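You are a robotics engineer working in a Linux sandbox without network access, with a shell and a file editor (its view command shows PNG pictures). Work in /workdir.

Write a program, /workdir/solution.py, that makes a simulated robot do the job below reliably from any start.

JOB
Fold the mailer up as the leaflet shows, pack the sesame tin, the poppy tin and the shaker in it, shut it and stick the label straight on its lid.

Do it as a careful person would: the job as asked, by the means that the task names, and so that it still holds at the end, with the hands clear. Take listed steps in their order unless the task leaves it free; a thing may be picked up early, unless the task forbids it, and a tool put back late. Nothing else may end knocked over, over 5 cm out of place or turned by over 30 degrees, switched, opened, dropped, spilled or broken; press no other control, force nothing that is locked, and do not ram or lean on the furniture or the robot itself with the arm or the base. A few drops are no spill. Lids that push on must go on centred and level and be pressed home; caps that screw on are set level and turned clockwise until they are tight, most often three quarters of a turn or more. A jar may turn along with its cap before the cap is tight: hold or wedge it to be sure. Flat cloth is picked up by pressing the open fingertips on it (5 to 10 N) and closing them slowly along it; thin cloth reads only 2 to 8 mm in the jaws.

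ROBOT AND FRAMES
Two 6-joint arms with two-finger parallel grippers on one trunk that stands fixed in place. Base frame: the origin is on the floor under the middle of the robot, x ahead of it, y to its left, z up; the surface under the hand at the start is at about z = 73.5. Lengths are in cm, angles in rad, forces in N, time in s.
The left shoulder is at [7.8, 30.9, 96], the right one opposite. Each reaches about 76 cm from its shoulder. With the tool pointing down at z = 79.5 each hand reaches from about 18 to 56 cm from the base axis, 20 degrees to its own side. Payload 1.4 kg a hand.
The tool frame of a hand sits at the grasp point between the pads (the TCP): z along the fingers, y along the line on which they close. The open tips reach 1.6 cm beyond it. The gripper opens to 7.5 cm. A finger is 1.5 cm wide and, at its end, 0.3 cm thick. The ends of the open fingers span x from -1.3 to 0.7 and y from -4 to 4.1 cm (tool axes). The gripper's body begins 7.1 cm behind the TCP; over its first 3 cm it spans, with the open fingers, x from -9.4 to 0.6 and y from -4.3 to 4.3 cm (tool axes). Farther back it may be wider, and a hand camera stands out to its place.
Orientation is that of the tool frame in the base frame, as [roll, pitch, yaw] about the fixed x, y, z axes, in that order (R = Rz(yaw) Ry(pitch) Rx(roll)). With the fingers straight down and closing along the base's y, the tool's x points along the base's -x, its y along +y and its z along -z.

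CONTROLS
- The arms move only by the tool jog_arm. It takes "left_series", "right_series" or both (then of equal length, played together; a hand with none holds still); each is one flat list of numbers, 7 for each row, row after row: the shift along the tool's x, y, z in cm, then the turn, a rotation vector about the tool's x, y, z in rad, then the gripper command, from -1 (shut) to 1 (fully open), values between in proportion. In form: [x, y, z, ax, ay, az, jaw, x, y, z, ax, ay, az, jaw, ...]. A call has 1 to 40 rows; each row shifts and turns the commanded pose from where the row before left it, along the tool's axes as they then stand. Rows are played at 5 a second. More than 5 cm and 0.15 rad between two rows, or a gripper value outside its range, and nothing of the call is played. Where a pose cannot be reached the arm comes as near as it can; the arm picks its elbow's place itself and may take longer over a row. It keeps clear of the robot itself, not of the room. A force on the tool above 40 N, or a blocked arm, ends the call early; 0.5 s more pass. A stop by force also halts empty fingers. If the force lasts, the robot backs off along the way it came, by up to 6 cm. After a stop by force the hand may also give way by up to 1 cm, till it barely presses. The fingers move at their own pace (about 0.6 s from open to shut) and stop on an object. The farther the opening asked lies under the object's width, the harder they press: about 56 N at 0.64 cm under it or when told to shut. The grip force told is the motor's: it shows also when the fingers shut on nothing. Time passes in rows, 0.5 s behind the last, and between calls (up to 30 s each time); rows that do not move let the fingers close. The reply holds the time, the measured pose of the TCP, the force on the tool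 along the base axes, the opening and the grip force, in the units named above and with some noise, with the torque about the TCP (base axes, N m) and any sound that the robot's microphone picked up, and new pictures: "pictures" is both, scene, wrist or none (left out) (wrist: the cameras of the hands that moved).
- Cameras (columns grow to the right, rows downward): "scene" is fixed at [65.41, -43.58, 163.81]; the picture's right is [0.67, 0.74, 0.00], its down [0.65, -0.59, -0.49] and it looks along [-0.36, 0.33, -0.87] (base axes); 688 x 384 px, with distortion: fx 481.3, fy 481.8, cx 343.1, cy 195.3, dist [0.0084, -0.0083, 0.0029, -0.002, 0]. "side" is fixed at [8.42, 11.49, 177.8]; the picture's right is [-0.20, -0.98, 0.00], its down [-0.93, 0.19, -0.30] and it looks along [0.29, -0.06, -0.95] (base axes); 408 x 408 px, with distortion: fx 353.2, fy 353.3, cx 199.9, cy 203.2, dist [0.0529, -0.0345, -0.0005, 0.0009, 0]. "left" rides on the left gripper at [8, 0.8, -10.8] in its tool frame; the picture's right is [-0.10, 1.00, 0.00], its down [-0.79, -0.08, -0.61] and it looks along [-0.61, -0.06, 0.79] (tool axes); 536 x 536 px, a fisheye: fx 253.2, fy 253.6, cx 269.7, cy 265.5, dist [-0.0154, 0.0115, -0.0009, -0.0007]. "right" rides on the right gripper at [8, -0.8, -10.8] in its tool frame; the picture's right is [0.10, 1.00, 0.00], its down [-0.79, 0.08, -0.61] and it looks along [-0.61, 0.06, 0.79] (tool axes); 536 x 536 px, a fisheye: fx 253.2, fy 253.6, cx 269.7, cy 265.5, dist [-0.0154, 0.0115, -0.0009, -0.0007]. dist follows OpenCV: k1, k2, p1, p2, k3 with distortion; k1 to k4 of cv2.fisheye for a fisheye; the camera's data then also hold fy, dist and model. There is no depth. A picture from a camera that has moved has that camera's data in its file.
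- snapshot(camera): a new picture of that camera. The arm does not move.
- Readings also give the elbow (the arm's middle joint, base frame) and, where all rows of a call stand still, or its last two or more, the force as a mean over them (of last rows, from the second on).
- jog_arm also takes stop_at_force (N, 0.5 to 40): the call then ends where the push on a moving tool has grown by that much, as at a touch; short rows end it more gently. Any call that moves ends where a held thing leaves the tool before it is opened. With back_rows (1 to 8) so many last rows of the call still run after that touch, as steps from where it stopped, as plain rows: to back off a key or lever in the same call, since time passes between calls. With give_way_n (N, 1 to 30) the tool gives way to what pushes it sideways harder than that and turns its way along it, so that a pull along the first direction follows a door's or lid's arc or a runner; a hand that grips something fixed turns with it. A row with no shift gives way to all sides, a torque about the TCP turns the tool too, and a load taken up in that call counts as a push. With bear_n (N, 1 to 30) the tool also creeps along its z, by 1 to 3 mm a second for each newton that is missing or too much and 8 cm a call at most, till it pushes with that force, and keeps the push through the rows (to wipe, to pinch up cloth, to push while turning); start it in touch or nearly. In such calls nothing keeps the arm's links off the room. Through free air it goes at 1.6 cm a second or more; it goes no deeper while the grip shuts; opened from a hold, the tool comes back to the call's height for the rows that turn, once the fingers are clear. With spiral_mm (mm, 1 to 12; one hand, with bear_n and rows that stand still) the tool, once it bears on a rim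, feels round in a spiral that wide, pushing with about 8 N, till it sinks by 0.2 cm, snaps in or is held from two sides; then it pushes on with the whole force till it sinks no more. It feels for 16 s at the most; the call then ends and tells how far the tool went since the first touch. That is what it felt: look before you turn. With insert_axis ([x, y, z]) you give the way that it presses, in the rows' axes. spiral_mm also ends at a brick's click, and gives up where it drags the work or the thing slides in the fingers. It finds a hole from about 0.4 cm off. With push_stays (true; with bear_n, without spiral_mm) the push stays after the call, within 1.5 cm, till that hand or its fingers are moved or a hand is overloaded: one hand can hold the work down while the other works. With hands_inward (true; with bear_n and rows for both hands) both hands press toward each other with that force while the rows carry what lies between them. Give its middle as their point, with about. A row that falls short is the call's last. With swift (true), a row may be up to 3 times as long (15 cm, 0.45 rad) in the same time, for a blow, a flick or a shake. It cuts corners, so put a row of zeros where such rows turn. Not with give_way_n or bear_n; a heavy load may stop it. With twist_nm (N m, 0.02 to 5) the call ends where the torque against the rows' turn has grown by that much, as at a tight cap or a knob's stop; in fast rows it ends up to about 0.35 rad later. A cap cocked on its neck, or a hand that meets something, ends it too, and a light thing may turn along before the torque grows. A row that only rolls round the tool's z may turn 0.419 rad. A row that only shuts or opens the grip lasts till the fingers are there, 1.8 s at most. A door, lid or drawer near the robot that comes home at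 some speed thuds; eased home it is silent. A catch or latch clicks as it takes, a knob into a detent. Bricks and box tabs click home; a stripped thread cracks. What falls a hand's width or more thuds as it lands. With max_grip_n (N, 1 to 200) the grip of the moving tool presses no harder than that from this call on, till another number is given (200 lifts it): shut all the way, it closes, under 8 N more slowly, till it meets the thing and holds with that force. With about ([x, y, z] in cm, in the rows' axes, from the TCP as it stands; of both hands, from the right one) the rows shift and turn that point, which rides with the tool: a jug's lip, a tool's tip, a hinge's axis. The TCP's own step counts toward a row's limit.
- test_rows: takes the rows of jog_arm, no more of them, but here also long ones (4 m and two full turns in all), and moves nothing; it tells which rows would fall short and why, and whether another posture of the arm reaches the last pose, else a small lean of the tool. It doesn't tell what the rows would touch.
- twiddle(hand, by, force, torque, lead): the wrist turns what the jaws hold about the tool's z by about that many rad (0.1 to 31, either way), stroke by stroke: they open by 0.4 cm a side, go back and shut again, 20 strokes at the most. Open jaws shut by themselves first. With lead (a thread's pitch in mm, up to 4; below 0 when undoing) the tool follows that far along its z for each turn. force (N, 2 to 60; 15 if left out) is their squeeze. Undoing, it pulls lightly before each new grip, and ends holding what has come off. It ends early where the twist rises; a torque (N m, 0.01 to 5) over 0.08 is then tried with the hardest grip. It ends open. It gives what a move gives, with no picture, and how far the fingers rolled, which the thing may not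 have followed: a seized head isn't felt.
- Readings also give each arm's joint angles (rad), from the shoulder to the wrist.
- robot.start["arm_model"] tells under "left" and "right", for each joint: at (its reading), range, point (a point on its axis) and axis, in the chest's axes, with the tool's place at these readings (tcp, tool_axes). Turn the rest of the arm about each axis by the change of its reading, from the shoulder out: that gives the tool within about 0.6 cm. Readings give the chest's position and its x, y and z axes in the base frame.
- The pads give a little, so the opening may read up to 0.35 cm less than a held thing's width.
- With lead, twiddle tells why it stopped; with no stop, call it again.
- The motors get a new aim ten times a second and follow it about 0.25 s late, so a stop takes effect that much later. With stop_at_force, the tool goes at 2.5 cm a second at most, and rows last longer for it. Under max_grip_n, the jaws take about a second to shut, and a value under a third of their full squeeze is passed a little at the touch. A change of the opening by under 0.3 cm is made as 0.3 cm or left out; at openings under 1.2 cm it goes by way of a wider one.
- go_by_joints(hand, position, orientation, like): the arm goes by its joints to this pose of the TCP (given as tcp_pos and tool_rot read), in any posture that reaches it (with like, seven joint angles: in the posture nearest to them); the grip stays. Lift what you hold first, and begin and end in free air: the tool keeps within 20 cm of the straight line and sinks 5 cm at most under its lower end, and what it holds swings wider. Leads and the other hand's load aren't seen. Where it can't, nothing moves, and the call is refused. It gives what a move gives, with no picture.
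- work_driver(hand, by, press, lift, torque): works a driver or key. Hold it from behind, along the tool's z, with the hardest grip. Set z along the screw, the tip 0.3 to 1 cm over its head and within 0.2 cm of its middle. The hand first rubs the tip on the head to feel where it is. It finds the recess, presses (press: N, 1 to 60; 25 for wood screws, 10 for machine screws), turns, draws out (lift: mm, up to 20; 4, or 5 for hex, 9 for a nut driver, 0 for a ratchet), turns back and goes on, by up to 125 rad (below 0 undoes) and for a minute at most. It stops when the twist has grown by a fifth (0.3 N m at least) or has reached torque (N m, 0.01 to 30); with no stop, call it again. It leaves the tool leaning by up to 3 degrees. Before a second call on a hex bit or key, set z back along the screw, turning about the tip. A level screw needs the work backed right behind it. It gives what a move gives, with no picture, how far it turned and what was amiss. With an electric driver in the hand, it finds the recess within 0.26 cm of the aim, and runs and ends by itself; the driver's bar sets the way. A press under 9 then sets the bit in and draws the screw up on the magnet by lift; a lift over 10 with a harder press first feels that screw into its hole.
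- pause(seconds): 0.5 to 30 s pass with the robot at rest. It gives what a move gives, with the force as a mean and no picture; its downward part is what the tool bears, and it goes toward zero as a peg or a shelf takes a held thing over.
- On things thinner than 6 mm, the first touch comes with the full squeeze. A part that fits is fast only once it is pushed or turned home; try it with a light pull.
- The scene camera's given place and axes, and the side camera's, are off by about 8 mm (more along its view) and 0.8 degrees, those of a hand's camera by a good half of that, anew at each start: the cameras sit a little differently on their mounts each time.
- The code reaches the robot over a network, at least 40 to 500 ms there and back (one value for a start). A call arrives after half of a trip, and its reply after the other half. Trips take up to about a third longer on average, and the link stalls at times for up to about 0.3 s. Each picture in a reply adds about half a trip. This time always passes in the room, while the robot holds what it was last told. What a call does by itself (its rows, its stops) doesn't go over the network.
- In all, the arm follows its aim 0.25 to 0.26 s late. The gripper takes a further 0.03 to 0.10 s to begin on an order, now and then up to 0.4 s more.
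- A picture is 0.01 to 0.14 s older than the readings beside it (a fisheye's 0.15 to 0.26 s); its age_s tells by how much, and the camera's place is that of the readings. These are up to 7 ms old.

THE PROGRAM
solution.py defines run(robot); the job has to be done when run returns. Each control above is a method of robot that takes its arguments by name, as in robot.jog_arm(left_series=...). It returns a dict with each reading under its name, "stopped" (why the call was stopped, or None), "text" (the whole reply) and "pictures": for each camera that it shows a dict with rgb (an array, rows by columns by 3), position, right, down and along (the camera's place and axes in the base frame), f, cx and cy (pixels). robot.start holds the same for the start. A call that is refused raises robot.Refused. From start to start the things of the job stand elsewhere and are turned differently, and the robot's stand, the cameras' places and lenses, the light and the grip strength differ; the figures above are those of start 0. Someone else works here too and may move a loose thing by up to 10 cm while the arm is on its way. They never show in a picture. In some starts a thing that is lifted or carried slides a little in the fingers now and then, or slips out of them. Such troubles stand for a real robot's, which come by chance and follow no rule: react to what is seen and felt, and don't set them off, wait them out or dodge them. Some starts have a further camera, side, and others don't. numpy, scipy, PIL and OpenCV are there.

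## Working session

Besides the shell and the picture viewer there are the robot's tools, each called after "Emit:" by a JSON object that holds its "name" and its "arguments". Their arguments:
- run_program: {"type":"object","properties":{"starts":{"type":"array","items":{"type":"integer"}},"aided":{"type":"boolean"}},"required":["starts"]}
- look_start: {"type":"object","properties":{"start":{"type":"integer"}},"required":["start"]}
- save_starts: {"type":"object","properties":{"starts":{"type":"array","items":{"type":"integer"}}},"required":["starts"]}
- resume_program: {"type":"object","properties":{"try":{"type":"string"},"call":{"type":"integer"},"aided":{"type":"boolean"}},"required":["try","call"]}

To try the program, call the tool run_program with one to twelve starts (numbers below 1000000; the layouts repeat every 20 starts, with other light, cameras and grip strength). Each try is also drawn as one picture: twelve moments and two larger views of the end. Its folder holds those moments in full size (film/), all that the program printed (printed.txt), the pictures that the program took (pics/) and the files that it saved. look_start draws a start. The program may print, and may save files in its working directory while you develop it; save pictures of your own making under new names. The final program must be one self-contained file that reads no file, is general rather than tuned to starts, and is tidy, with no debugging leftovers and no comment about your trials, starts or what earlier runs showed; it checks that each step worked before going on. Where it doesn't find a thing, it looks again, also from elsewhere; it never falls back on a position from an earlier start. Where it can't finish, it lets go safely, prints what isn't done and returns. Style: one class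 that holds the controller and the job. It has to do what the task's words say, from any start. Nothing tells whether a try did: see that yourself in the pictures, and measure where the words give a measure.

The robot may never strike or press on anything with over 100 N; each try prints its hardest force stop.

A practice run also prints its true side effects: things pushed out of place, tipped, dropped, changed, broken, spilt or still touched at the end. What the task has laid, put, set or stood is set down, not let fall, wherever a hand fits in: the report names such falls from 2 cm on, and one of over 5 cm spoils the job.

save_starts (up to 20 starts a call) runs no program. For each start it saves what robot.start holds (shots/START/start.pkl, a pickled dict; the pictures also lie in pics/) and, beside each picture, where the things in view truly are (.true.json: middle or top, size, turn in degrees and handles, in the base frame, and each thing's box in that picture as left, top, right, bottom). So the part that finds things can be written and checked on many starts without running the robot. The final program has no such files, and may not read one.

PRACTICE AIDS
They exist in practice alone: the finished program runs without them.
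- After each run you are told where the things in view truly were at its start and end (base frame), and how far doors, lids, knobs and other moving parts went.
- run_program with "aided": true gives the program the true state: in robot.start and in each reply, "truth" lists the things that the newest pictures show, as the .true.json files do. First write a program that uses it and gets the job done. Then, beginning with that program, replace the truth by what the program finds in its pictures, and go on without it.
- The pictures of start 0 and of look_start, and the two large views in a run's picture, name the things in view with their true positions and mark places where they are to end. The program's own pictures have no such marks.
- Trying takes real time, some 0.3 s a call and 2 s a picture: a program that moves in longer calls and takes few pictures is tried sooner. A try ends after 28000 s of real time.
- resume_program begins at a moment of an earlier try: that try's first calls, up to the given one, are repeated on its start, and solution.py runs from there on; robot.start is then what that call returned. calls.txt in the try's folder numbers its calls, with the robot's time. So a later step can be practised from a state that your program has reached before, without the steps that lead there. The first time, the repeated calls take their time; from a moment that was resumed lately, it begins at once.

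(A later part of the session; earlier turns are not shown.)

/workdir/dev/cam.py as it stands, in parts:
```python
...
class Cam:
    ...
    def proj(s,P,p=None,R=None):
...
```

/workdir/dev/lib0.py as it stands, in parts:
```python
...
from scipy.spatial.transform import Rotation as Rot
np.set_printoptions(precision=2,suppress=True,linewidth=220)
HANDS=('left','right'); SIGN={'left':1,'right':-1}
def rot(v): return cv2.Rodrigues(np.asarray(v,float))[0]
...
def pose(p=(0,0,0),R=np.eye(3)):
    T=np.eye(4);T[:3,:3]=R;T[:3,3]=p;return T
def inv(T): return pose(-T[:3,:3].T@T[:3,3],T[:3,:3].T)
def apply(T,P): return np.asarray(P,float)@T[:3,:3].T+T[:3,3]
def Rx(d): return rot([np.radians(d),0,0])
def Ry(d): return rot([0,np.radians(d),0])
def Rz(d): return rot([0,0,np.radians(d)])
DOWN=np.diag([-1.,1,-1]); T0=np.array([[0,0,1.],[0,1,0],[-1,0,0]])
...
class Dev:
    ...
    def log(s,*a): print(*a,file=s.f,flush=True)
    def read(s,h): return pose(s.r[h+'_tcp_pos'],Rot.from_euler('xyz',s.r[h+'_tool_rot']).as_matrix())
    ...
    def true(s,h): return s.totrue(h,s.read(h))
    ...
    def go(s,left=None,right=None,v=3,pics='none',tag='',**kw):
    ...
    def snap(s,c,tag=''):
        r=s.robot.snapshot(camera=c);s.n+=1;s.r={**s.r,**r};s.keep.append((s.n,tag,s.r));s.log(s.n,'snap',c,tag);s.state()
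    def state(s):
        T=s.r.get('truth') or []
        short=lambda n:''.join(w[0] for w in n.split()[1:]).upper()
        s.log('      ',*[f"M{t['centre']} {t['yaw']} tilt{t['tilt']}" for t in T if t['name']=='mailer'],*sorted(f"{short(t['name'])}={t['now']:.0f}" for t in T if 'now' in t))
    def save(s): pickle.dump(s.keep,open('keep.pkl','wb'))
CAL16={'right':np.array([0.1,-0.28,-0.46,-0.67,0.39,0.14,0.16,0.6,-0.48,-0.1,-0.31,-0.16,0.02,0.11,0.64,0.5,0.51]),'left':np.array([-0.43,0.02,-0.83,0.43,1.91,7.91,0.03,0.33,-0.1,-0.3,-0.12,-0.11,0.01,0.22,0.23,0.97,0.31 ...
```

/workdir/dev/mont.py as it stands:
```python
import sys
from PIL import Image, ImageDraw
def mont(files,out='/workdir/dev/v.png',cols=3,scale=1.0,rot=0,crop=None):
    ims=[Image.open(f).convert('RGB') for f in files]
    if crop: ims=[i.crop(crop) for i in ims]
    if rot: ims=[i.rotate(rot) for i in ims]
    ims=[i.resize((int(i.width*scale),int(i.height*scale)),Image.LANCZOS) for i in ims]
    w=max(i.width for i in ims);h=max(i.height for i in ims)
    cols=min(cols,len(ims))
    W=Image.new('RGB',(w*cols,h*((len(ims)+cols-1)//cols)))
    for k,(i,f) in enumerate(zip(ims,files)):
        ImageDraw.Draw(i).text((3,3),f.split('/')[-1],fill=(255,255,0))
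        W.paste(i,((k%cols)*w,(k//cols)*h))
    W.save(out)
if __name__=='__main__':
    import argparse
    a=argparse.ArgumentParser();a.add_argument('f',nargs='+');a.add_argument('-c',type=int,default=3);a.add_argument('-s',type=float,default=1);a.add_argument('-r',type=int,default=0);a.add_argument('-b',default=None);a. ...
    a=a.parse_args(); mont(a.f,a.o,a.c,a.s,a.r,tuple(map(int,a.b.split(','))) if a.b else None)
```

```bash
cd /workdir/runs; cd $(ls -t | head -1); pwd; sed -n '/touch/,$p' log.txt | sed 's/ [A-Z]*=-\?0\b//g' | cut -c1-200 | paste - - - | sed 's/  */ /g'
```

```text
/workdir/runs/004_start16
18 touch t 25.0 	 r tip [ 2.04 -26.98 0.77] aim [ 2. -27. 0.5] F [0.1 0.8 0.9] w 0.0	 M[28.3, -1.7, 73.6] -89.0 tilt0
19 touch t 26.4 	 r tip [ 2.1 -26.99 0.46] aim [ 2. -27. 0.2] F [-0.8 0.2 2.2] w 0.0	 M[28.3, -1.7, 73.6] -89.0 tilt0
20 touch t 27.9 	 r tip [ 2.07 -26.96 0.25] aim [ 2. -27. -0.] F [0.4 0.2 1.2] w 0.0	 M[28.3, -1.7, 73.6] -89.0 tilt0
21 touch t 29.2 	 r tip [ 2.07 -26.98 -0.06] aim [ 2. -27. -0.3] F [0. 0.7 2.6] w 0.0	 M[28.3, -1.7, 73.6] -89.0 tilt0
22 touch t 30.6 	 r tip [ 2.08 -27. -0.07] aim [ 2. -27. -0.6] F [-0.8 0.2 4.2] w 0.0	 M[28.3, -1.7, 73.6] -89.0 tilt0
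23 touch t 32.0 	 r tip [ 2.08 -27. -0.09] aim [ 2. -27. -1.] F [-2.8 1.2 9.9] w 0.0	 M[28.3, -1.7, 73.6] -89.0 tilt0
24 touch t 33.3 	 r tip [ 2.11 -26.98 -0.12] aim [ 2. -27. -1.5] F [-2.1 -0.5 14.7] w 0.0	 M[28.3, -1.7, 73.6] -89.0 tilt0
25 t 34.3 	 r tip [ 1.8 -26.93 1.82] aim [ 2. -27. 2.] F [ 0.1 -0.2 -2.6] w 0.0	 M[28.3, -1.7, 73.6] -89.0 tilt0
26 t 38.1 	 l tip [-0.01 1.87 1.59] aim [0. 2. 1.3] F [1. 0.1 3.5] w 0.0	 M[28.3, -1.7, 73.6] -89.0 tilt0
27 hold t 39.6 	 l tip [0.04 1.86 0.8 ] aim [0. 2. 0.6] F [-0.2 -0.2 0.3] w 0.0	 M[28.3, -1.7, 73.6] -89.0 tilt0
28 hold t 41.0 	 l tip [0.03 1.84 0.67] aim [0. 2. 0.3] F [-0.5 -0.5 3.9] w 0.0	 M[28.3, -1.7, 73.6] -89.0 tilt0
29 hold t 42.4 	 l tip [0.07 1.88 0.65] aim [0. 2. 0.] F [-0.7 1.4 4.9] w 0.0	 M[28.3, -1.7, 73.6] -89.0 tilt0
30 hold t 43.8 	 l tip [0.02 1.85 0.62] aim [ 0. 2. -0.5] F [-1.5 3.1 10.1] w 0.0	 M[28.3, -1.7, 73.6] -89.0 tilt0
31 hold t 45.1 	 l tip [0.03 1.85 0.59] aim [ 0. 2. -1.] F [-3.5 3.6 14.9] w 0.0	 M[28.3, -1.7, 73.6] -89.0 tilt0
32 t 46.7 	 r tip [ 8.06 -17.72 2.76] aim [ 8. -17.5 2. ] F [-8.3 0.3 6.1] w 0.0	 M[28.3, -1.7, 73.6] -89.0 tilt0
33 t 48.1 	 r tip [ 8.11 -17.68 2.64] aim [ 8. -17.5 -0. ] F [-11.6 -1.1 18.8] w 0.0	 M[28.3, -1.7, 73.6] -89.0 tilt0
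34 scoop t 49.9 	 r tip [ 8.34 -17.24 2.78] aim [ 8. -16. -0.] F [-6.6 -7.3 19.9] w 0.0	 M[28.3, -1.7, 73.6] -89.0 tilt0
35 scoop t 50.9 	 r tip [ 8.46 -17.08 2.74] aim [ 8. -15.5 0.1] F [-8.8 -8.4 19.3] w 0.0	 M[28.3, -1.7, 73.6] -89.0 tilt0
36 scoop t 51.9 	 r tip [ 8.24 -15.45 1.58] aim [ 8. -15.2 0.6] F [1.1 0.4 3. ] w 0.0	 M[28.3, -1.7, 73.6] -89.0 tilt0
37 scoop t 53.1 	 r tip [ 8. -15.36 1.29] aim [ 8. -15. 1.3] F [ 0.2 0. -1.1] w 0.0	 M[28.3, -1.7, 73.6] -89.0 tilt0
38 scoop t 54.5 	 r tip [ 7.81 -14.34 1.3 ] aim [ 8. -14. 1.6] F [ 2.3 -0.3 -1.3] w 0.0	 M[28.3, -1.7, 73.6] -89.0 tilt0
39 fold t 55.7 	 r tip [ 7.75 -12.87 2.17] aim [ 8. -12.5 2.5] F [ 0. -0.8 -3.1] w 0.0	 M[28.3, -1.7, 73.6] -89.0 tilt0
40 free t 57.7 	 r tip [ 7.82 -16.3 0.79] aim [ 8. -16.5 0.7] F [-7.2 3.3 2.2] w 0.0	 M[28.3, -1.7, 73.6] -89.0 tilt0
41 fold t 60.1 	 r tip [ 7.58 -10.94 2.77] aim [ 8. -11. 3.] F [ 2.2 -0.9 -1.6] w 0.0	 M[28.3, -1.7, 73.6] -89.0 tilt0
42 free t 62.5 	 r tip [ 7.84 -16.23 0.82] aim [ 8. -16.5 0.7] F [-3.2 2.9 0.5] w 0.0	 M[28.3, -1.7, 73.6] -89.0 tilt0
43 fold t 65.3 	 r tip [ 7.39 -9.58 2.67] aim [ 8. -9.5 3. ] F [ 0.1 -0.6 -1.2] w 0.0	 M[28.3, -1.7, 73.6] -89.0 tilt0
44 free t 68.0 	 r tip [ 8.1 -15.52 1.61] aim [ 8. -15.5 1.5] F [-3.8 1.5 1.5] w 0.0	 M[28.3, -1.7, 73.6] -89.0 tilt0
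45 fold t 70.8 	 r tip [ 7.61 -8.18 2.27] aim [ 8. -8. 2.5] F [-4.8 -1.6 0.8] w 0.0	 M[28.3, -1.7, 73.6] -89.0 tilt0
46 free t 73.8 	 r tip [ 8.09 -15.52 1.59] aim [ 8. -15.5 1.5] F [-0.6 1. 1.4] w 0.0	 M[28.3, -1.7, 73.6] -89.0 tilt0
47 fold t 77.0 	 r tip [ 7.8 -7.06 1.37] aim [ 8. -7. 1.2] F [-4.3 -0.9 1.9] w 0.0	 M[28.3, -1.7, 73.6] -89.0 tilt0
48 free t 80.4 	 r tip [ 8.15 -15.54 1.63] aim [ 8. -15.5 1.5] F [-1.2 0.8 0.7] w 0.0	 M[28.3, -1.7, 73.6] -89.0 tilt0
 M[28.3, -1.8, 73.6] -89.0 tilt0	50 snap right 	 M[28.3, -1.8, 73.6] -89.0 tilt0
```

```bash
cd /workdir/runs/004_start16; ls pics film | tr '\n' ' '; cd pics; python3 /workdir/dev/mont.py $(ls *_left.png | sed -n '3,8p;9p') $(ls *_right.png | sed -n 4p) -c 4 -s 1 -r 180
```

```text
film: 00_0s.png 01_6s.png 02_18s.png 03_24s.png 04_29s.png 05_40s.png 06_45s.png 07_58s.png 08_65s.png 09_71s.png 10_96s.png 11_96s.png  pics: 000_left.json 000_left.png 000_right.json 000_right.png 000_scene.json 000_scene.png 000_side.json 000_side.png 001_left.json 001_left.png 001_right.json 001_right.png 004_left.json 004_left.png 006_left.json 006_left.png 008_left.json 008_left.png 011_left.json 011_left.png 013_left.json 013_left.png 015_left.json 015_left.png 016_right.json 016_right.png 018_left.json 018_left.png 041_right.json 041_right.png 042_right.json 042_right.png 043_right.json 043_right.png 045_right.json 045_right.png 046_right.json 046_right.png 047_right.json 047_right.png 048_right.json 048_right.png 049_right.json 049_right.png 051_right.json 051_right.png 052_right.json 052_right.png 053_right.json 053_right.png 055_right.json 055_right.png 056_right.json 056_right.png 058_right.json 058_right.png 059_right.json 059_right.png 061_right.json 061_right.png 064_right.json 064_right.png 
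```

View /workdir/dev/v.png

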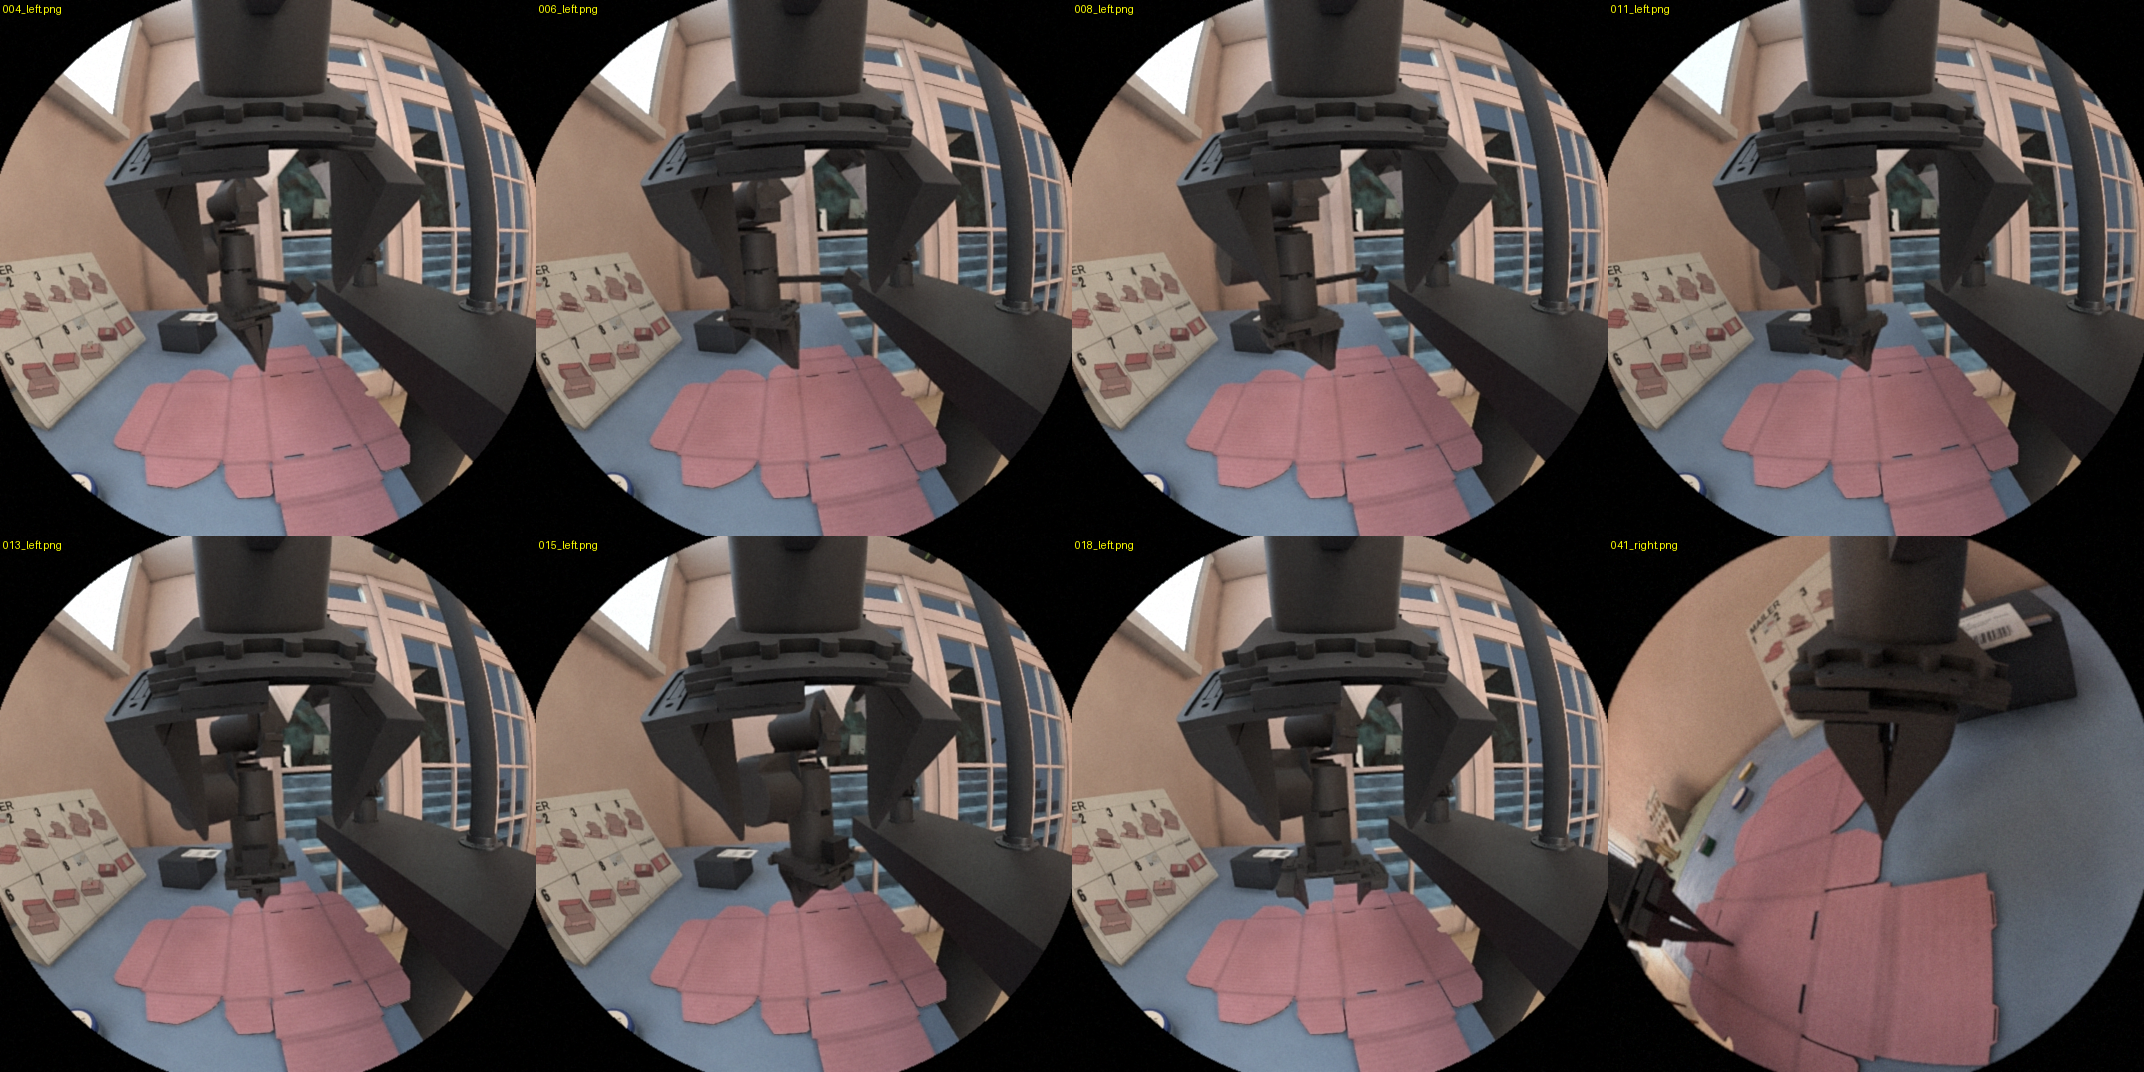

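```bash
cd /workdir/dev; cat > gshape.py <<'E'
from lib0 import *
from cam import Cam,Image
keep=pickle.load(open('/workdir/runs/004_start16/keep.pkl','rb'))
class D(Dev):
    def __init__(s,r): s.r=r;s.cal=CAL16
def truecam(d,h):
    c=Cam(d.r['pictures'][h]);M=inv(d.read(h))@pose(c.p,c.R);x=d.cal[h]
    C=d.true(h)@pose(M[:3,3]+x[6:9],rot(np.radians(x[9:12]))@M[:3,:3]);c.p=C[:3,3];c.R=C[:3,:3];return c
def view(r,cam,h,plane,off,ar=(-16,12),zr=(-26,3),s=0.045):
    d=D(r);c=truecam(d,cam);z,a=np.meshgrid(np.arange(*zr,s),np.arange(*ar,s),indexing='ij')
    P=np.stack([a,0*a+off,z] if plane=='y' else [0*a+off,a,z],-1);m=c.proj(apply(d.true(h),P)).astype('f4')
    im=cv2.remap(c.rgb,m[...,0],m[...,1],cv2.INTER_CUBIC);im=(255*(im/255)**0.5).astype('u1')
    for t in range(-30,30,2):
        for zz in range(-30,4,2): cv2.circle(im,(int((t-ar[0])/s),int((zz-zr[0])/s)),2 if t==0 or zz==0 else 1,(255,0,0) if t==0 or zz==0 else (0,255,0),-1)
    print('cam in tool',apply(inv(d.true(h)),c.p))
    return im
if __name__=='__main__':
    o=[view(keep[2][2],'left','right','y',0),view(keep[8][2],'left','right','x',0,(-14,14)),view(keep[9][2],'right','left','x',0,(-14,14))]
    Image.fromarray(np.hstack(o)).save('v.png')
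E
python3 gshape.py
```

```text
cam in tool [ 12.02  32.38 -17.36]
cam in tool [-34.32  -0.19 -17.49]
cam in tool [-29.7   -0.29   1.88]
```

View /workdir/dev/v.png

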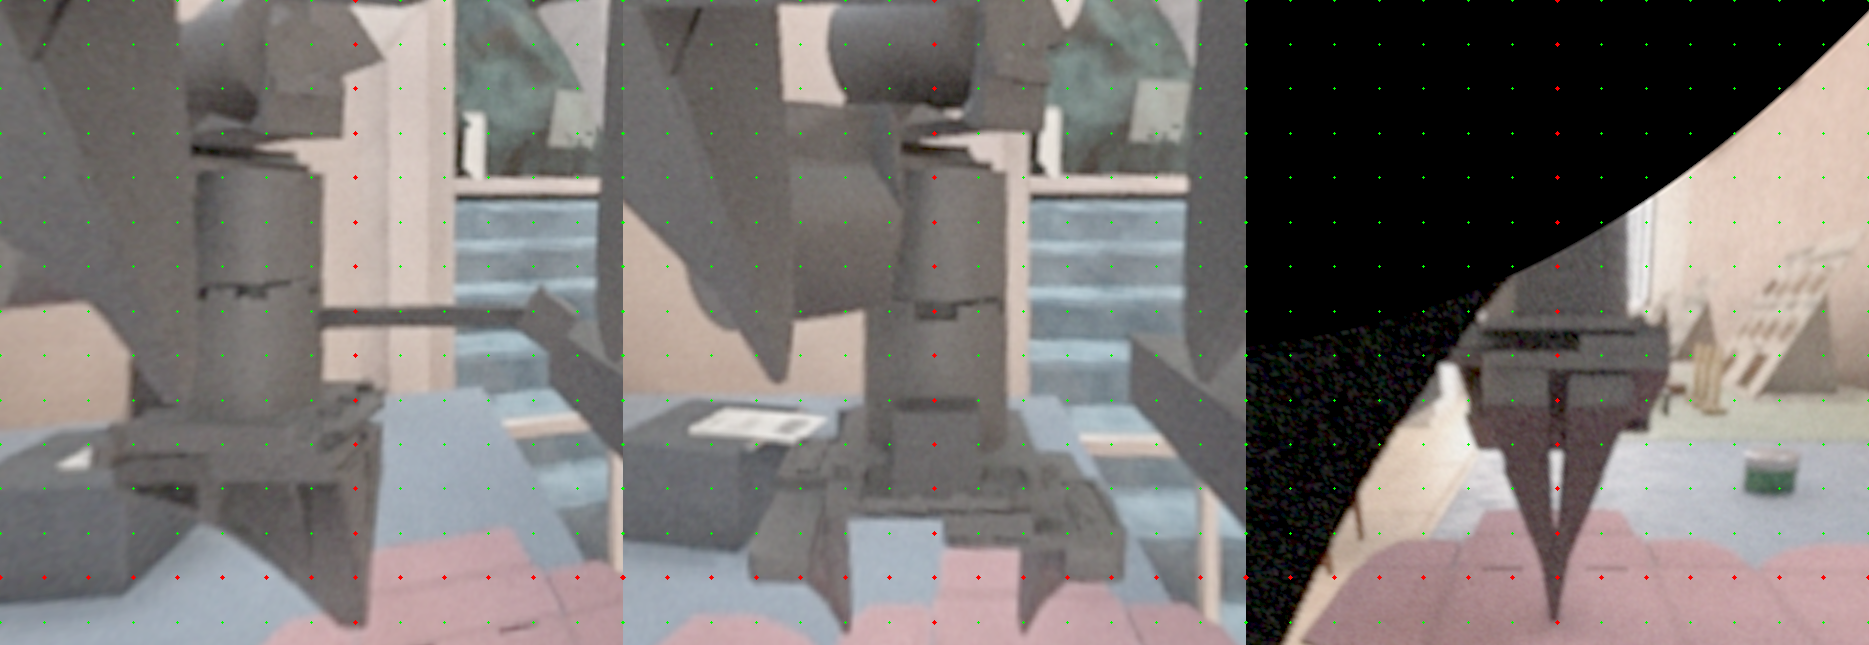

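```bash
cd /workdir/dev; cat > show.sh <<'E'
#!/bin/bash
# show.sh [pattern] [run]
cd /workdir/runs; cd ${2:-$(ls -t | head -1)}; pwd
sed -n "/${1:-.}/,\$p" log.txt | sed 's/ [A-Z]*=-\?0\b//g; s/ tilt0//' | awk '/^[0-9]/{printf "\n"} {printf "%s", $0}' | sed 's/  */ /g; s/\[ /[/g' | cut -c1-${W:-330}; echo
E
chmod +x show.sh; sed -i 's/precision=2/precision=1/' lib0.py
cat > e1.py <<'E'
def run(robot):
    d=Dev(robot,CAL16,pose([28.3,-1.7,73.5],Rz(1.35)))
    at=d.at
    RL=Rz(-90)@Ry(-40)@DOWN
    d.go(left=[at([6,15,17],RL),7.5],right=[at([4,10,6],Rx(70)@DOWN),0],pics='wrist',tag='shape')
    RR=Rx(25)@DOWN;R=Rx(-25)@DOWN
    d.go(left=[at([8,17.5,17],R),0],right=[at([3,-3,6],RR)])
    d.go(left=[at([8,17.5,2],R)],right=[at([3,-3,1.5],RR)])
    d.go(left=[at([8,17.5,-.4],R)],right=[at([3,-3,-1],RR)],v=.5,pics='wrist',tag='down')
    for p in([8,16,-.3],[8,15.3,-.1],[8,15.1,0.6],[8,15,1.3],[8,14,1.6]):
        d.go(left=[at(p,R)],v=.3,pics='wrist',tag='scoop')
    for p in([8,12.5,2.5],[8,11,3],[8,9.5,3],[8,8,2.5],[8,7,1.2]):
        d.go(left=[at([8,14,1.6],R),at([8,12.5,2.5],R)]+([at([8,11,3],R)] if p[1]<11 else [])+[at(p,R)],v=.7,tag='fold')
        d.go(left=[at([8,11,3],R),at([8,15.5,1.0],R)] if p[1]<11 else [at([8,16.5,0.3],R)],v=.7,pics='wrist',tag='free')
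    d.r=robot.pause(seconds=15);d.n+=1;d.state();d.snap('left')
    d.save()
E
cat lib0.py e1.py > ../solution.py
```

```text
(no output)
```

Emit:
{"name": "run_program", "arguments": {"starts": [16], "aided": true}}

```text
start 16: the program ran to its end; ended at 63 s after 21 calls; force stops 0; side effects: gift box is still touched; picture: runs/005_start16/film.png
truly, at the start (base frame, cm): mailer middle [28.3, -1.7, 73.6], turned -89.0 degrees; sesame tin middle [66.3, 25.2, 74.7], turned -146.0 degrees; mailer inside top [28.7, -1.7, 73.8], turned -89.0 degrees; poppy tin middle [54.9, 18.0, 74.7], turned -46.0 degrees; shaker middle [45.6, 27.9, 75.2], turned 151.0 degrees; label middle [48.3, -29.9, 81.0], turned -102.0 degrees; mailer left inner wall middle [27.8, 18.5, 73.6], turned to 0.0 degrees (shut 90.0, open 0.0); mailer left wall top middle [27.9, 15.3, 73.6], turned to 0.0 degrees (shut 90.0, open 0.0); mailer left back ear middle [36.4, 11.5, 73.6], turned to 0.0 degrees (shut 90.0, open 0.0); mailer left outer wall middle [28.0, 12.1, 73.6], turned to 0.0 degrees (shut 90.0, open 0.0); mailer left lid wing middle [45.0, 10.5, 73.6], turned to 0.0 degrees (shut 90.0, open 0.0); mailer right outer wall middle [28.6, -15.4, 73.6], turned to 0.0 degrees (shut 90.0, open 0.0); mailer right front ear middle [20.2, -14.9, 73.6], turned to -0.0 degrees (shut 90.0, open 0.0); mailer front wall middle [19.8, -1.9, 73.6], turned to -0.0 degrees (shut 90.0, open 0.0); mailer right wall top middle [28.7, -18.7, 73.6], turned to 0.0 degrees (shut 90.0, open 0.0); mailer left front ear middle [19.6, 11.1, 73.6], turned to -0.0 degrees (shut 90.0, open 0.0)
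truly, at the end (base frame, cm): mailer middle [28.3, -1.6, 73.6], turned -89.0 degrees; sesame tin middle [66.3, 25.2, 74.7], turned -146.0 degrees; mailer inside top [28.7, -1.6, 73.8], turned -89.0 degrees; poppy tin middle [54.9, 18.0, 74.7], turned -46.0 degrees; shaker middle [45.6, 27.9, 75.2], turned 151.0 degrees; label middle [48.3, -29.9, 81.0], turned -102.0 degrees; mailer left back ear middle [36.4, 11.6, 73.7], turned to 0.6 degrees (shut 90.0, open 0.0); mailer back wall middle [36.9, -1.4, 73.6], turned to 0.0 degrees (shut 90.0, open 0.0); mailer left wall top middle [27.9, 15.4, 73.7], turned to -0.0 degrees (shut 90.0, open 0.0); mailer left outer wall middle [28.0, 12.1, 73.7], turned to 0.0 degrees (shut 90.0, open 0.0); mailer left inner wall middle [27.8, 18.5, 73.7], turned to -0.0 degrees (shut 90.0, open 0.0); mailer left lid wing middle [45.0, 10.6, 73.7], turned to -0.0 degrees (shut 90.0, open 0.0); mailer right outer wall middle [28.6, -15.4, 73.6], turned to 0.0 degrees (shut 90.0, open 0.0); mailer right back ear middle [37.0, -14.4, 73.6], turned to 0.0 degrees (shut 90.0, open 0.0); mailer front wall middle [19.8, -1.8, 73.7], turned to -0.0 degrees (shut 90.0, open 0.0); mailer right wall top middle [28.7, -18.6, 73.7], turned to -0.0 degrees (shut 90.0, open 0.0)
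truly, parts that move: mailer left inner wall turns from 90 (shut) to 0 (open) degrees: 0 at the start, 0 to 0 on the way, -0 at the end; mailer left wall top turns from 90 (shut) to 0 (open) degrees: 0 at the start, 0 to 0 on the way, -0 at the end; mailer left back ear turns from 90 (shut) to 0 (open) degrees: 0 at the start, 0 to 0.7 on the way, 0.6 at the end; mailer left outer wall turns from 90 (shut) to 0 (open) degrees: 0 at the start, 0 to 0 on the way, 0 at the end; mailer left lid wing turns from 90 (shut) to 0 (open) degrees: 0 at the start, 0 to 0 on the way, -0 at the end; mailer right outer wall turns from 90 (shut) to 0 (open) degrees: 0 at the start, 0 to 0 on the way, 0 at the end; mailer right front ear turns from 90 (shut) to 0 (open) degrees: -0 at the start, -0 to -0 on the way, -0 at the end; mailer front wall turns from 90 (shut) to 0 (open) degrees: -0 at the start, -0 to -0 on the way, -0 at the end
```

```bash
/workdir/dev/show.sh
```

```text
/workdir/runs/005_start16

1 shape t 4.0 l tip [6. 14.9 17. ] aim [6. 15. 17.] F [-1.4 1.2 -1.2] w 7.51 r tip [4.1 9.9 6.3] aim [4. 10. 6.] F [0.5 -0.5 0.8] w 0.0 M[28.3, -1.7, 73.6] -89.0
2 t 8.3 l tip [8.1 17.4 17.1] aim [8. 17.5 17. ] F [0.1 0.2 0.7] w 0.0 r tip [2.8 -3.1 5.8] aim [3. -3. 6.] F [-0.2 1.6 -0.4] w 0.0 M[28.3, -1.7, 73.6] -89.0
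3 t 9.9 l tip [7.9 17.4 2.3] aim [8. 17.5 2. ] F [0.5 -0.4 1.9] w 0.0 r tip [3.1 -3. 1.7] aim [3. -3. 1.5] F [-1.4 0.1 0.6] w 0.0 M[28.3, -1.7, 73.6] -89.0
4 down t 11.5 l tip [8.1 17.4 -0.1] aim [8. 17.5 -0.4] F [-0.9 -0.6 2. ] w 0.0 r tip [3. -2.9 0.3] aim [3. -3. -1.] F [-4.5 -3.5 9.5] w 0.0 M[28.3, -1.7, 73.6] -89.0
5 scoop t 13.3 l tip [7.8 16.1 -0.1] aim [8. 16. -0.3] F [-0.8 -0.2 1.3] w 0.0 M[28.3, -1.7, 73.6] -89.0
6 scoop t 14.5 l tip [7.9 15.8 -0.1] aim [8. 15.3 -0.1] F [-6.3 4.8 3.1] w 0.0 M[28.3, -1.7, 73.6] -89.0
7 scoop t 15.7 l tip [7.7 15.8 0.1] aim [8. 15.1 0.6] F [-1.7 2.5 -2.8] w 0.0 M[28.3, -1.7, 73.6] -89.0
8 scoop t 16.9 l tip [8. 15.3 0.9] aim [8. 15. 1.3] F [-0.7 0. -1.5] w 0.0 M[28.3, -1.7, 73.6] -89.0 LBE=1
9 scoop t 18.3 l tip [7.9 14.2 1.2] aim [8. 14. 1.6] F [-0.3 -0.3 -1.4] w 0.0 M[28.3, -1.7, 73.6] -89.0 LBE=1
10 fold t 19.9 l tip [7.8 12.8 2. ] aim [8. 12.5 2.5] F [0.7 0.4 -0.8] w 0.0 M[28.3, -1.7, 73.6] -89.0 LBE=1
11 free t 21.9 l tip [8.1 16.4 0.4] aim [8. 16.5 0.3] F [1.3 -0.7 0.8] w 0.0 M[28.3, -1.7, 73.6] -89.0 LBE=1
12 fold t 24.7 l tip [7.7 11. 2.7] aim [8. 11. 3.] F [-0.6 0.6 -1.3] w 0.0 M[28.3, -1.7, 73.6] -89.0 LBE=1
13 free t 27.1 l tip [8.2 16.4 0.5] aim [8. 16.5 0.3] F [-0.3 -0.5 1.3] w 0.0 M[28.3, -1.7, 73.6] -89.0 LBE=1
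14 fold t 30.7 l tip [8.1 9.4 3. ] aim [8. 9.5 3. ] F [-6.8 2.4 2.7] w 0.0 M[28.3, -1.7, 73.6] -89.0 LBE=1
15 free t 33.5 l tip [8.1 15.5 1.3] aim [8. 15.5 1. ] F [-0.5 -0.1 1.7] w 0.0 M[28.3, -1.7, 73.6] -89.0 LBE=1
16 fold t 36.9 l tip [7.8 8.1 2.7] aim [8. 8. 2.5] F [-1.2 1.3 1.2] w 0.0 M[28.3, -1.6, 73.6] -89.0 LBE=1
17 free t 40.1 l tip [8.1 15.4 1.2] aim [8. 15.5 1. ] F [1.2 -0.1 0. ] w 0.0 M[28.3, -1.6, 73.6] -89.0 LBE=1
18 fold t 43.9 l tip [7.8 6.9 1.4] aim [8. 7. 1.2] F [3.8 0.4 -0.6] w 0.0 M[28.3, -1.6, 73.6] -89.0 LBE=1
19 free t 47.5 l tip [8.1 15.4 1.1] aim [8. 15.5 1. ] F [1.7 -1.5 2.5] w 0.0 M[28.3, -1.6, 73.6] -89.0 LBE=1 M[28.3, -1.6, 73.6] -89.0 LBE=1
21 snap left M[28.3, -1.6, 73.6] -89.0 LBE=1
```

```bash
cd /workdir/dev; python3 -c "
from gshape import *
keep=pickle.load(open('/workdir/runs/005_start16/keep.pkl','rb'))
o=[view(keep[0][2],'left','right','y',0,(-12,4),(-12,4),0.03)]
for k in(3,4,5): o.append(cv2.resize(keep[k][2]['pictures']['left']['rgb'][::-1,::-1][240:350,215:325],(534,534),interpolation=cv2.INTER_CUBIC))
Image.fromarray(np.hstack(o)).save('v.png')"
```

```text
cam in tool [-3.  20.9 14.4]
```

View /workdir/dev/v.png

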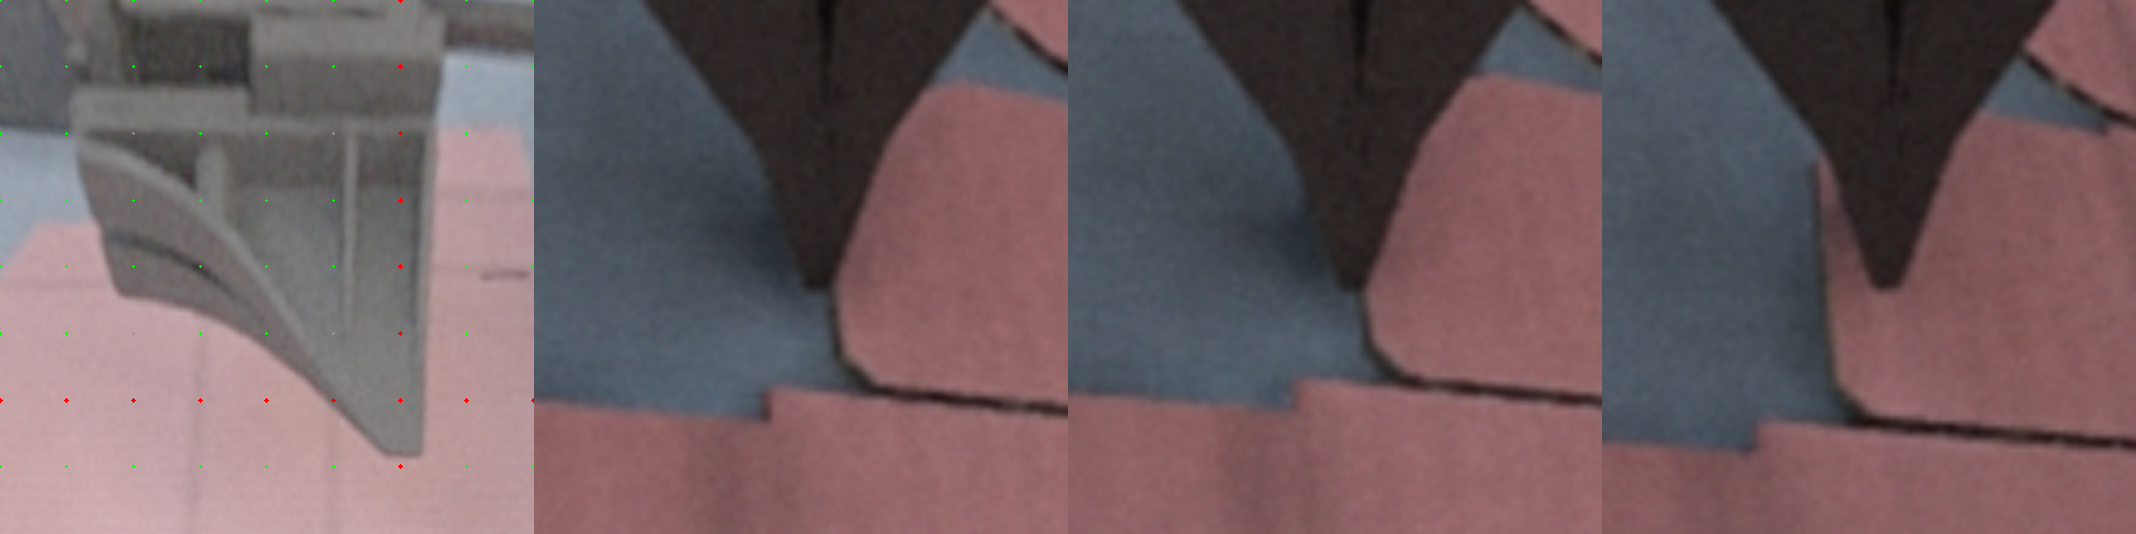

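```bash
cd /workdir/dev; cat > e1.py <<'E'
def run(robot):
    d=Dev(robot,CAL16,pose([28.3,-1.7,73.5],Rz(1.35)))
    at=d.at
    ang=lambda n:[t['now'] for t in d.r['truth'] if t['name']=='mailer '+n][0]
    RR=Rx(25)@DOWN;R=Rx(-45)@DOWN
    d.go(left=[at([8,17.5,8],R),0],right=[at([3,-5,8],RR),0])
    d.go(left=[at([8,17.5,2],R)],right=[at([3,-5,1.5],RR),at([3,-5,.3],RR),at([3,-5,-1.5],RR)],v=1.5,pics='wrist')
    for tilt,w,push in((45,0,1.5),(45,3,1.5),(55,3,2)):
        R=Rx(-tilt)@DOWN;c=np.array([0,w/2,1.6])
        d.go(left=[at([8,17,1],R,c),w,at([8,17,-.7],R,c),at([8,15.8,-.7],R,c),at([8,15.8-push,-.5],R,c)],v=.5,tag=f'push {tilt} {w}')
        for z in(.3,.8,1.3): d.go(left=[at([8,15.8-push,z],R,c)],v=.3,tag='lift')
        if ang('left back ear')>5: break
    R=Rx(-45)@DOWN
    for p in([8,12.5,2.5],[8,11,3],[8,9.5,3],[8,8,2.5],[8,7,1.2]):
        if ang('left back ear')<3: break
        d.go(left=[at([8,14,1.0],R),0,at([8,12.5,2.5],R)]+([at([8,11,3],R)] if p[1]<11 else [])+[at(p,R)],v=1,tag='fold')
        d.go(left=[at([8,11,3],R),at([8,15.5,1.0],R)] if p[1]<11 else [at([8,16.5,0.3],R)],v=1.5,tag='free')
    d.r=robot.pause(seconds=10);d.n+=1;d.state()
    d.save()
E
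cat lib0.py e1.py > ../solution.py
```

```text
(no output)
```

Emit:
{"name": "run_program", "arguments": {"starts": [16], "aided": true}}

```text
start 16: the program ran to its end; ended at 39 s after 15 calls; force stops 0; side effects: gift box is still touched; gift box left back ear is still touched; picture: runs/006_start16/film.png
truly, at the start (base frame, cm): mailer middle [28.3, -1.7, 73.6], turned -89.0 degrees; sesame tin middle [66.3, 25.2, 74.7], turned -146.0 degrees; mailer inside top [28.7, -1.7, 73.8], turned -89.0 degrees; poppy tin middle [54.9, 18.0, 74.7], turned -46.0 degrees; shaker middle [45.6, 27.9, 75.2], turned 151.0 degrees; label middle [48.3, -29.9, 81.0], turned -102.0 degrees; mailer left inner wall middle [27.8, 18.5, 73.6], turned to 0.0 degrees (shut 90.0, open 0.0); mailer left wall top middle [27.9, 15.3, 73.6], turned to 0.0 degrees (shut 90.0, open 0.0); mailer left back ear middle [36.4, 11.5, 73.6], turned to 0.0 degrees (shut 90.0, open 0.0); mailer left outer wall middle [28.0, 12.1, 73.6], turned to 0.0 degrees (shut 90.0, open 0.0); mailer left lid wing middle [45.0, 10.5, 73.6], turned to 0.0 degrees (shut 90.0, open 0.0); mailer right outer wall middle [28.6, -15.4, 73.6], turned to 0.0 degrees (shut 90.0, open 0.0); mailer right front ear middle [20.2, -14.9, 73.6], turned to -0.0 degrees (shut 90.0, open 0.0); mailer front wall middle [19.8, -1.9, 73.6], turned to -0.0 degrees (shut 90.0, open 0.0); mailer right wall top middle [28.7, -18.7, 73.6], turned to 0.0 degrees (shut 90.0, open 0.0); mailer left front ear middle [19.6, 11.1, 73.6], turned to -0.0 degrees (shut 90.0, open 0.0)
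truly, at the end (base frame, cm): mailer middle [28.3, -1.6, 73.6], turned -89.0 degrees; sesame tin middle [66.3, 25.2, 74.7], turned -146.0 degrees; mailer inside top [28.7, -1.6, 73.8], turned -89.0 degrees; poppy tin middle [54.9, 18.0, 74.7], turned -46.0 degrees; shaker middle [45.6, 27.9, 75.2], turned 151.0 degrees; label middle [48.3, -29.9, 81.0], turned -102.0 degrees; mailer left back ear middle [36.5, 11.5, 73.7], turned to 0.1 degrees (shut 90.0, open 0.0); mailer back wall middle [36.9, -1.5, 73.6], turned to 0.0 degrees (shut 90.0, open 0.0); mailer right outer wall middle [28.6, -15.4, 73.6], turned to 0.0 degrees (shut 90.0, open 0.0); mailer left wall top middle [28.0, 15.4, 73.7], turned to -0.0 degrees (shut 90.0, open 0.0); mailer left outer wall middle [28.1, 12.1, 73.7], turned to 0.0 degrees (shut 90.0, open 0.0); mailer right back ear middle [37.0, -14.4, 73.6], turned to 0.0 degrees (shut 90.0, open 0.0); mailer left inner wall middle [27.9, 18.5, 73.7], turned to -0.0 degrees (shut 90.0, open 0.0); mailer left lid wing middle [45.1, 10.5, 73.7], turned to -0.0 degrees (shut 90.0, open 0.0); mailer right wall top middle [28.7, -18.6, 73.7], turned to -0.0 degrees (shut 90.0, open 0.0); mailer front wall middle [19.8, -1.8, 73.7], turned to -0.0 degrees (shut 90.0, open 0.0)
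truly, parts that move: mailer left inner wall turns from 90 (shut) to 0 (open) degrees: 0 at the start, 0 to 0 on the way, -0 at the end; mailer left wall top turns from 90 (shut) to 0 (open) degrees: 0 at the start, 0 to 0 on the way, -0 at the end; mailer left back ear turns from 90 (shut) to 0 (open) degrees: 0 at the start, 0 to 0.6 on the way, 0.1 at the end; mailer left outer wall turns from 90 (shut) to 0 (open) degrees: 0 at the start, 0 to 0 on the way, 0 at the end; mailer left lid wing turns from 90 (shut) to 0 (open) degrees: 0 at the start, 0 to 0 on the way, -0 at the end; mailer right outer wall turns from 90 (shut) to 0 (open) degrees: 0 at the start, 0 to 0 on the way, 0 at the end; mailer right front ear turns from 90 (shut) to 0 (open) degrees: -0 at the start, -0 to -0 on the way, -0 at the end; mailer front wall turns from 90 (shut) to 0 (open) degrees: -0 at the start, -0 to -0 on the way, -0 at the end
```

```bash
/workdir/dev/show.sh
```

```text
/workdir/runs/006_start16

1 t 3.4 l tip [8. 17.5 8.1] aim [8. 17.5 8. ] F [0.7 0.6 -0.8] w 0.0 r tip [3. -4.9 8.1] aim [3. -5. 8.] F [0.6 0. 0.3] w 0.0 M[28.3, -1.7, 73.6] -89.0
2 t 5.6 l tip [8. 17.5 2.1] aim [8. 17.5 2. ] F [-1. -0.2 1.9] w 0.0 r tip [3.1 -4.7 0.3] aim [3. -5. -1.5] F [-0.5 -4.6 13.6] w 0.0 M[28.3, -1.6, 73.6] -89.0
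3 push 45 0 t 9.7 l tip [8.5 15.8 -0.2] aim [8. 14.3 -0.5] F [-0.1 9.9 5.5] w 0.0 M[28.3, -1.6, 73.6] -89.0
4 lift t 10.8 l tip [8.5 15.8 -0.1] aim [8. 14.3 0.3] F [3.3 8.5 0.3] w 0.0 M[28.3, -1.6, 73.6] -89.0
5 lift t 11.8 l tip [8.5 15.6 0.1] aim [8. 14.3 0.8] F [3.4 4.8 -1.2] w 0.0 M[28.3, -1.6, 73.6] -89.0
6 lift t 12.8 l tip [8.1 15.4 0.4] aim [8. 14.3 1.3] F [4.2 2.9 -5.7] w 0.0 M[28.3, -1.6, 73.6] -89.0
7 push 45 3 t 17.3 l tip [8.6 14.6 1. ] aim [8. 13.2 0.6] F [2.3 10.2 5.9] w 3.0 M[28.3, -1.6, 73.6] -89.0 LBE=1
8 lift t 18.5 l tip [8.6 14.6 1. ] aim [8. 13.2 1.4] F [6.9 6.6 -0.8] w 3.0 M[28.3, -1.6, 73.6] -89.0
9 lift t 19.5 l tip [8.4 14.6 1.1] aim [8. 13.2 1.9] F [1.9 5.1 -4.9] w 3.02 M[28.3, -1.6, 73.6] -89.0
10 lift t 20.4 l tip [7.9 13.8 1.7] aim [8. 13.2 2.4] F [0.6 0.7 -2.5] w 3.0 M[28.3, -1.6, 73.6] -89.0
11 push 55 3 t 25.2 l tip [8.5 14.7 1.1] aim [8. 12.9 0.7] F [-0.3 14.6 6.2] w 3.0 M[28.3, -1.6, 73.6] -89.0
12 lift t 26.4 l tip [8.5 14.7 1.2] aim [8. 12.9 1.5] F [0.7 10.7 1.9] w 3.02 M[28.3, -1.6, 73.6] -89.0
13 lift t 27.4 l tip [8.5 14.7 1.2] aim [8. 12.9 2. ] F [0.2 9.9 -0.2] w 3.02 M[28.3, -1.6, 73.6] -89.0
14 lift t 28.4 l tip [8.5 14.7 1.2] aim [8. 12.9 2.5] F [2.2 9.5 -1.2] w 3.05 M[28.3, -1.6, 73.6] -89.0 M[28.3, -1.6, 73.6] -89.0
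```

```bash
cd /workdir/dev; cat > e1.py <<'E'
def run(robot):
    d=Dev(robot,CAL16,pose([28.3,-1.7,73.5],Rz(1.35)))
    at=d.at
    tr=lambda n:[t for t in d.r['truth'] if t['name']=='mailer '+n][0]
    RR=Rx(10)@DOWN;R=Rx(-35)@DOWN
    d.go(left=[at([0,25,8],R),0],right=[at([1,-21.5,8],RR),0])
    d.go(left=[at([0,25,2],R)],right=[at([1,-21.5,1.5],RR),at([1,-21.5,.3],RR),at([1,-21.5,-1],RR)],v=1.5,pics='wrist')
    for tilt,w,push in((25,0,1),(35,0,1.2),(45,0,1.5),(35,3,1.5),(55,3,1.5),(10,3,1.5)):
        R=Rx(-tilt)@DOWN;c=np.array([0,w/2,1.6])
        d.go(left=[at([0,24.5,1.5],R,c),w,at([0,24.5,-.7],R,c),at([0,23,-.7],R,c),at([0,23-push,-.3],R,c)],v=.5,tag=f'push {tilt} {w}')
        for z in(.5,1.0,1.5,2.0,2.5):
            d.go(left=[at([0,23-push,z],R,c)],v=.3,tag='lift');d.log(tr('left inner wall')['handles'])
        if tr('left inner wall')['handles'][0][2]>74.1: break
    else: return
    d.go(left=[at([0,20,1.0],R,c)],v=.5,tag='in',pics='wrist');d.log(tr('left inner wall')['handles'])
    R=Rx(-45)@DOWN
    d.go(left=[at([0,19,0.3],R),0],v=.5,tag='in',pics='wrist');d.log(tr('left inner wall')['handles'])
    RR=Rx(30)@DOWN
    d.go(right=[at([1,-21,5],RR),at([1,-2,6],RR)],pics='wrist')
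    d.go(right=[at([1,-2,-1.3],RR)],v=.7,pics='wrist')
    arc=lambda a,r=4.5:at([0,10.83+r*np.cos(np.radians(a)),.15+r*np.sin(np.radians(a))],R)
    d.go(left=[at([0,17,1],R),arc(15)],v=.7,tag='under')
    for a in(30,60,90,110,130):
        d.go(left=[arc(b) for b in range(20,a+1,10)]+[0],v=1,tag=f'fold {a}')
        d.go(left=[arc(b) for b in range(a-10,0,-20)]+[arc(8),0],v=2,tag='free')
    d.r=robot.pause(seconds=20);d.n+=1;d.state();d.snap('left')
    d.save()
E
cat lib0.py e1.py > ../solution.py
```

```text
(no output)
```

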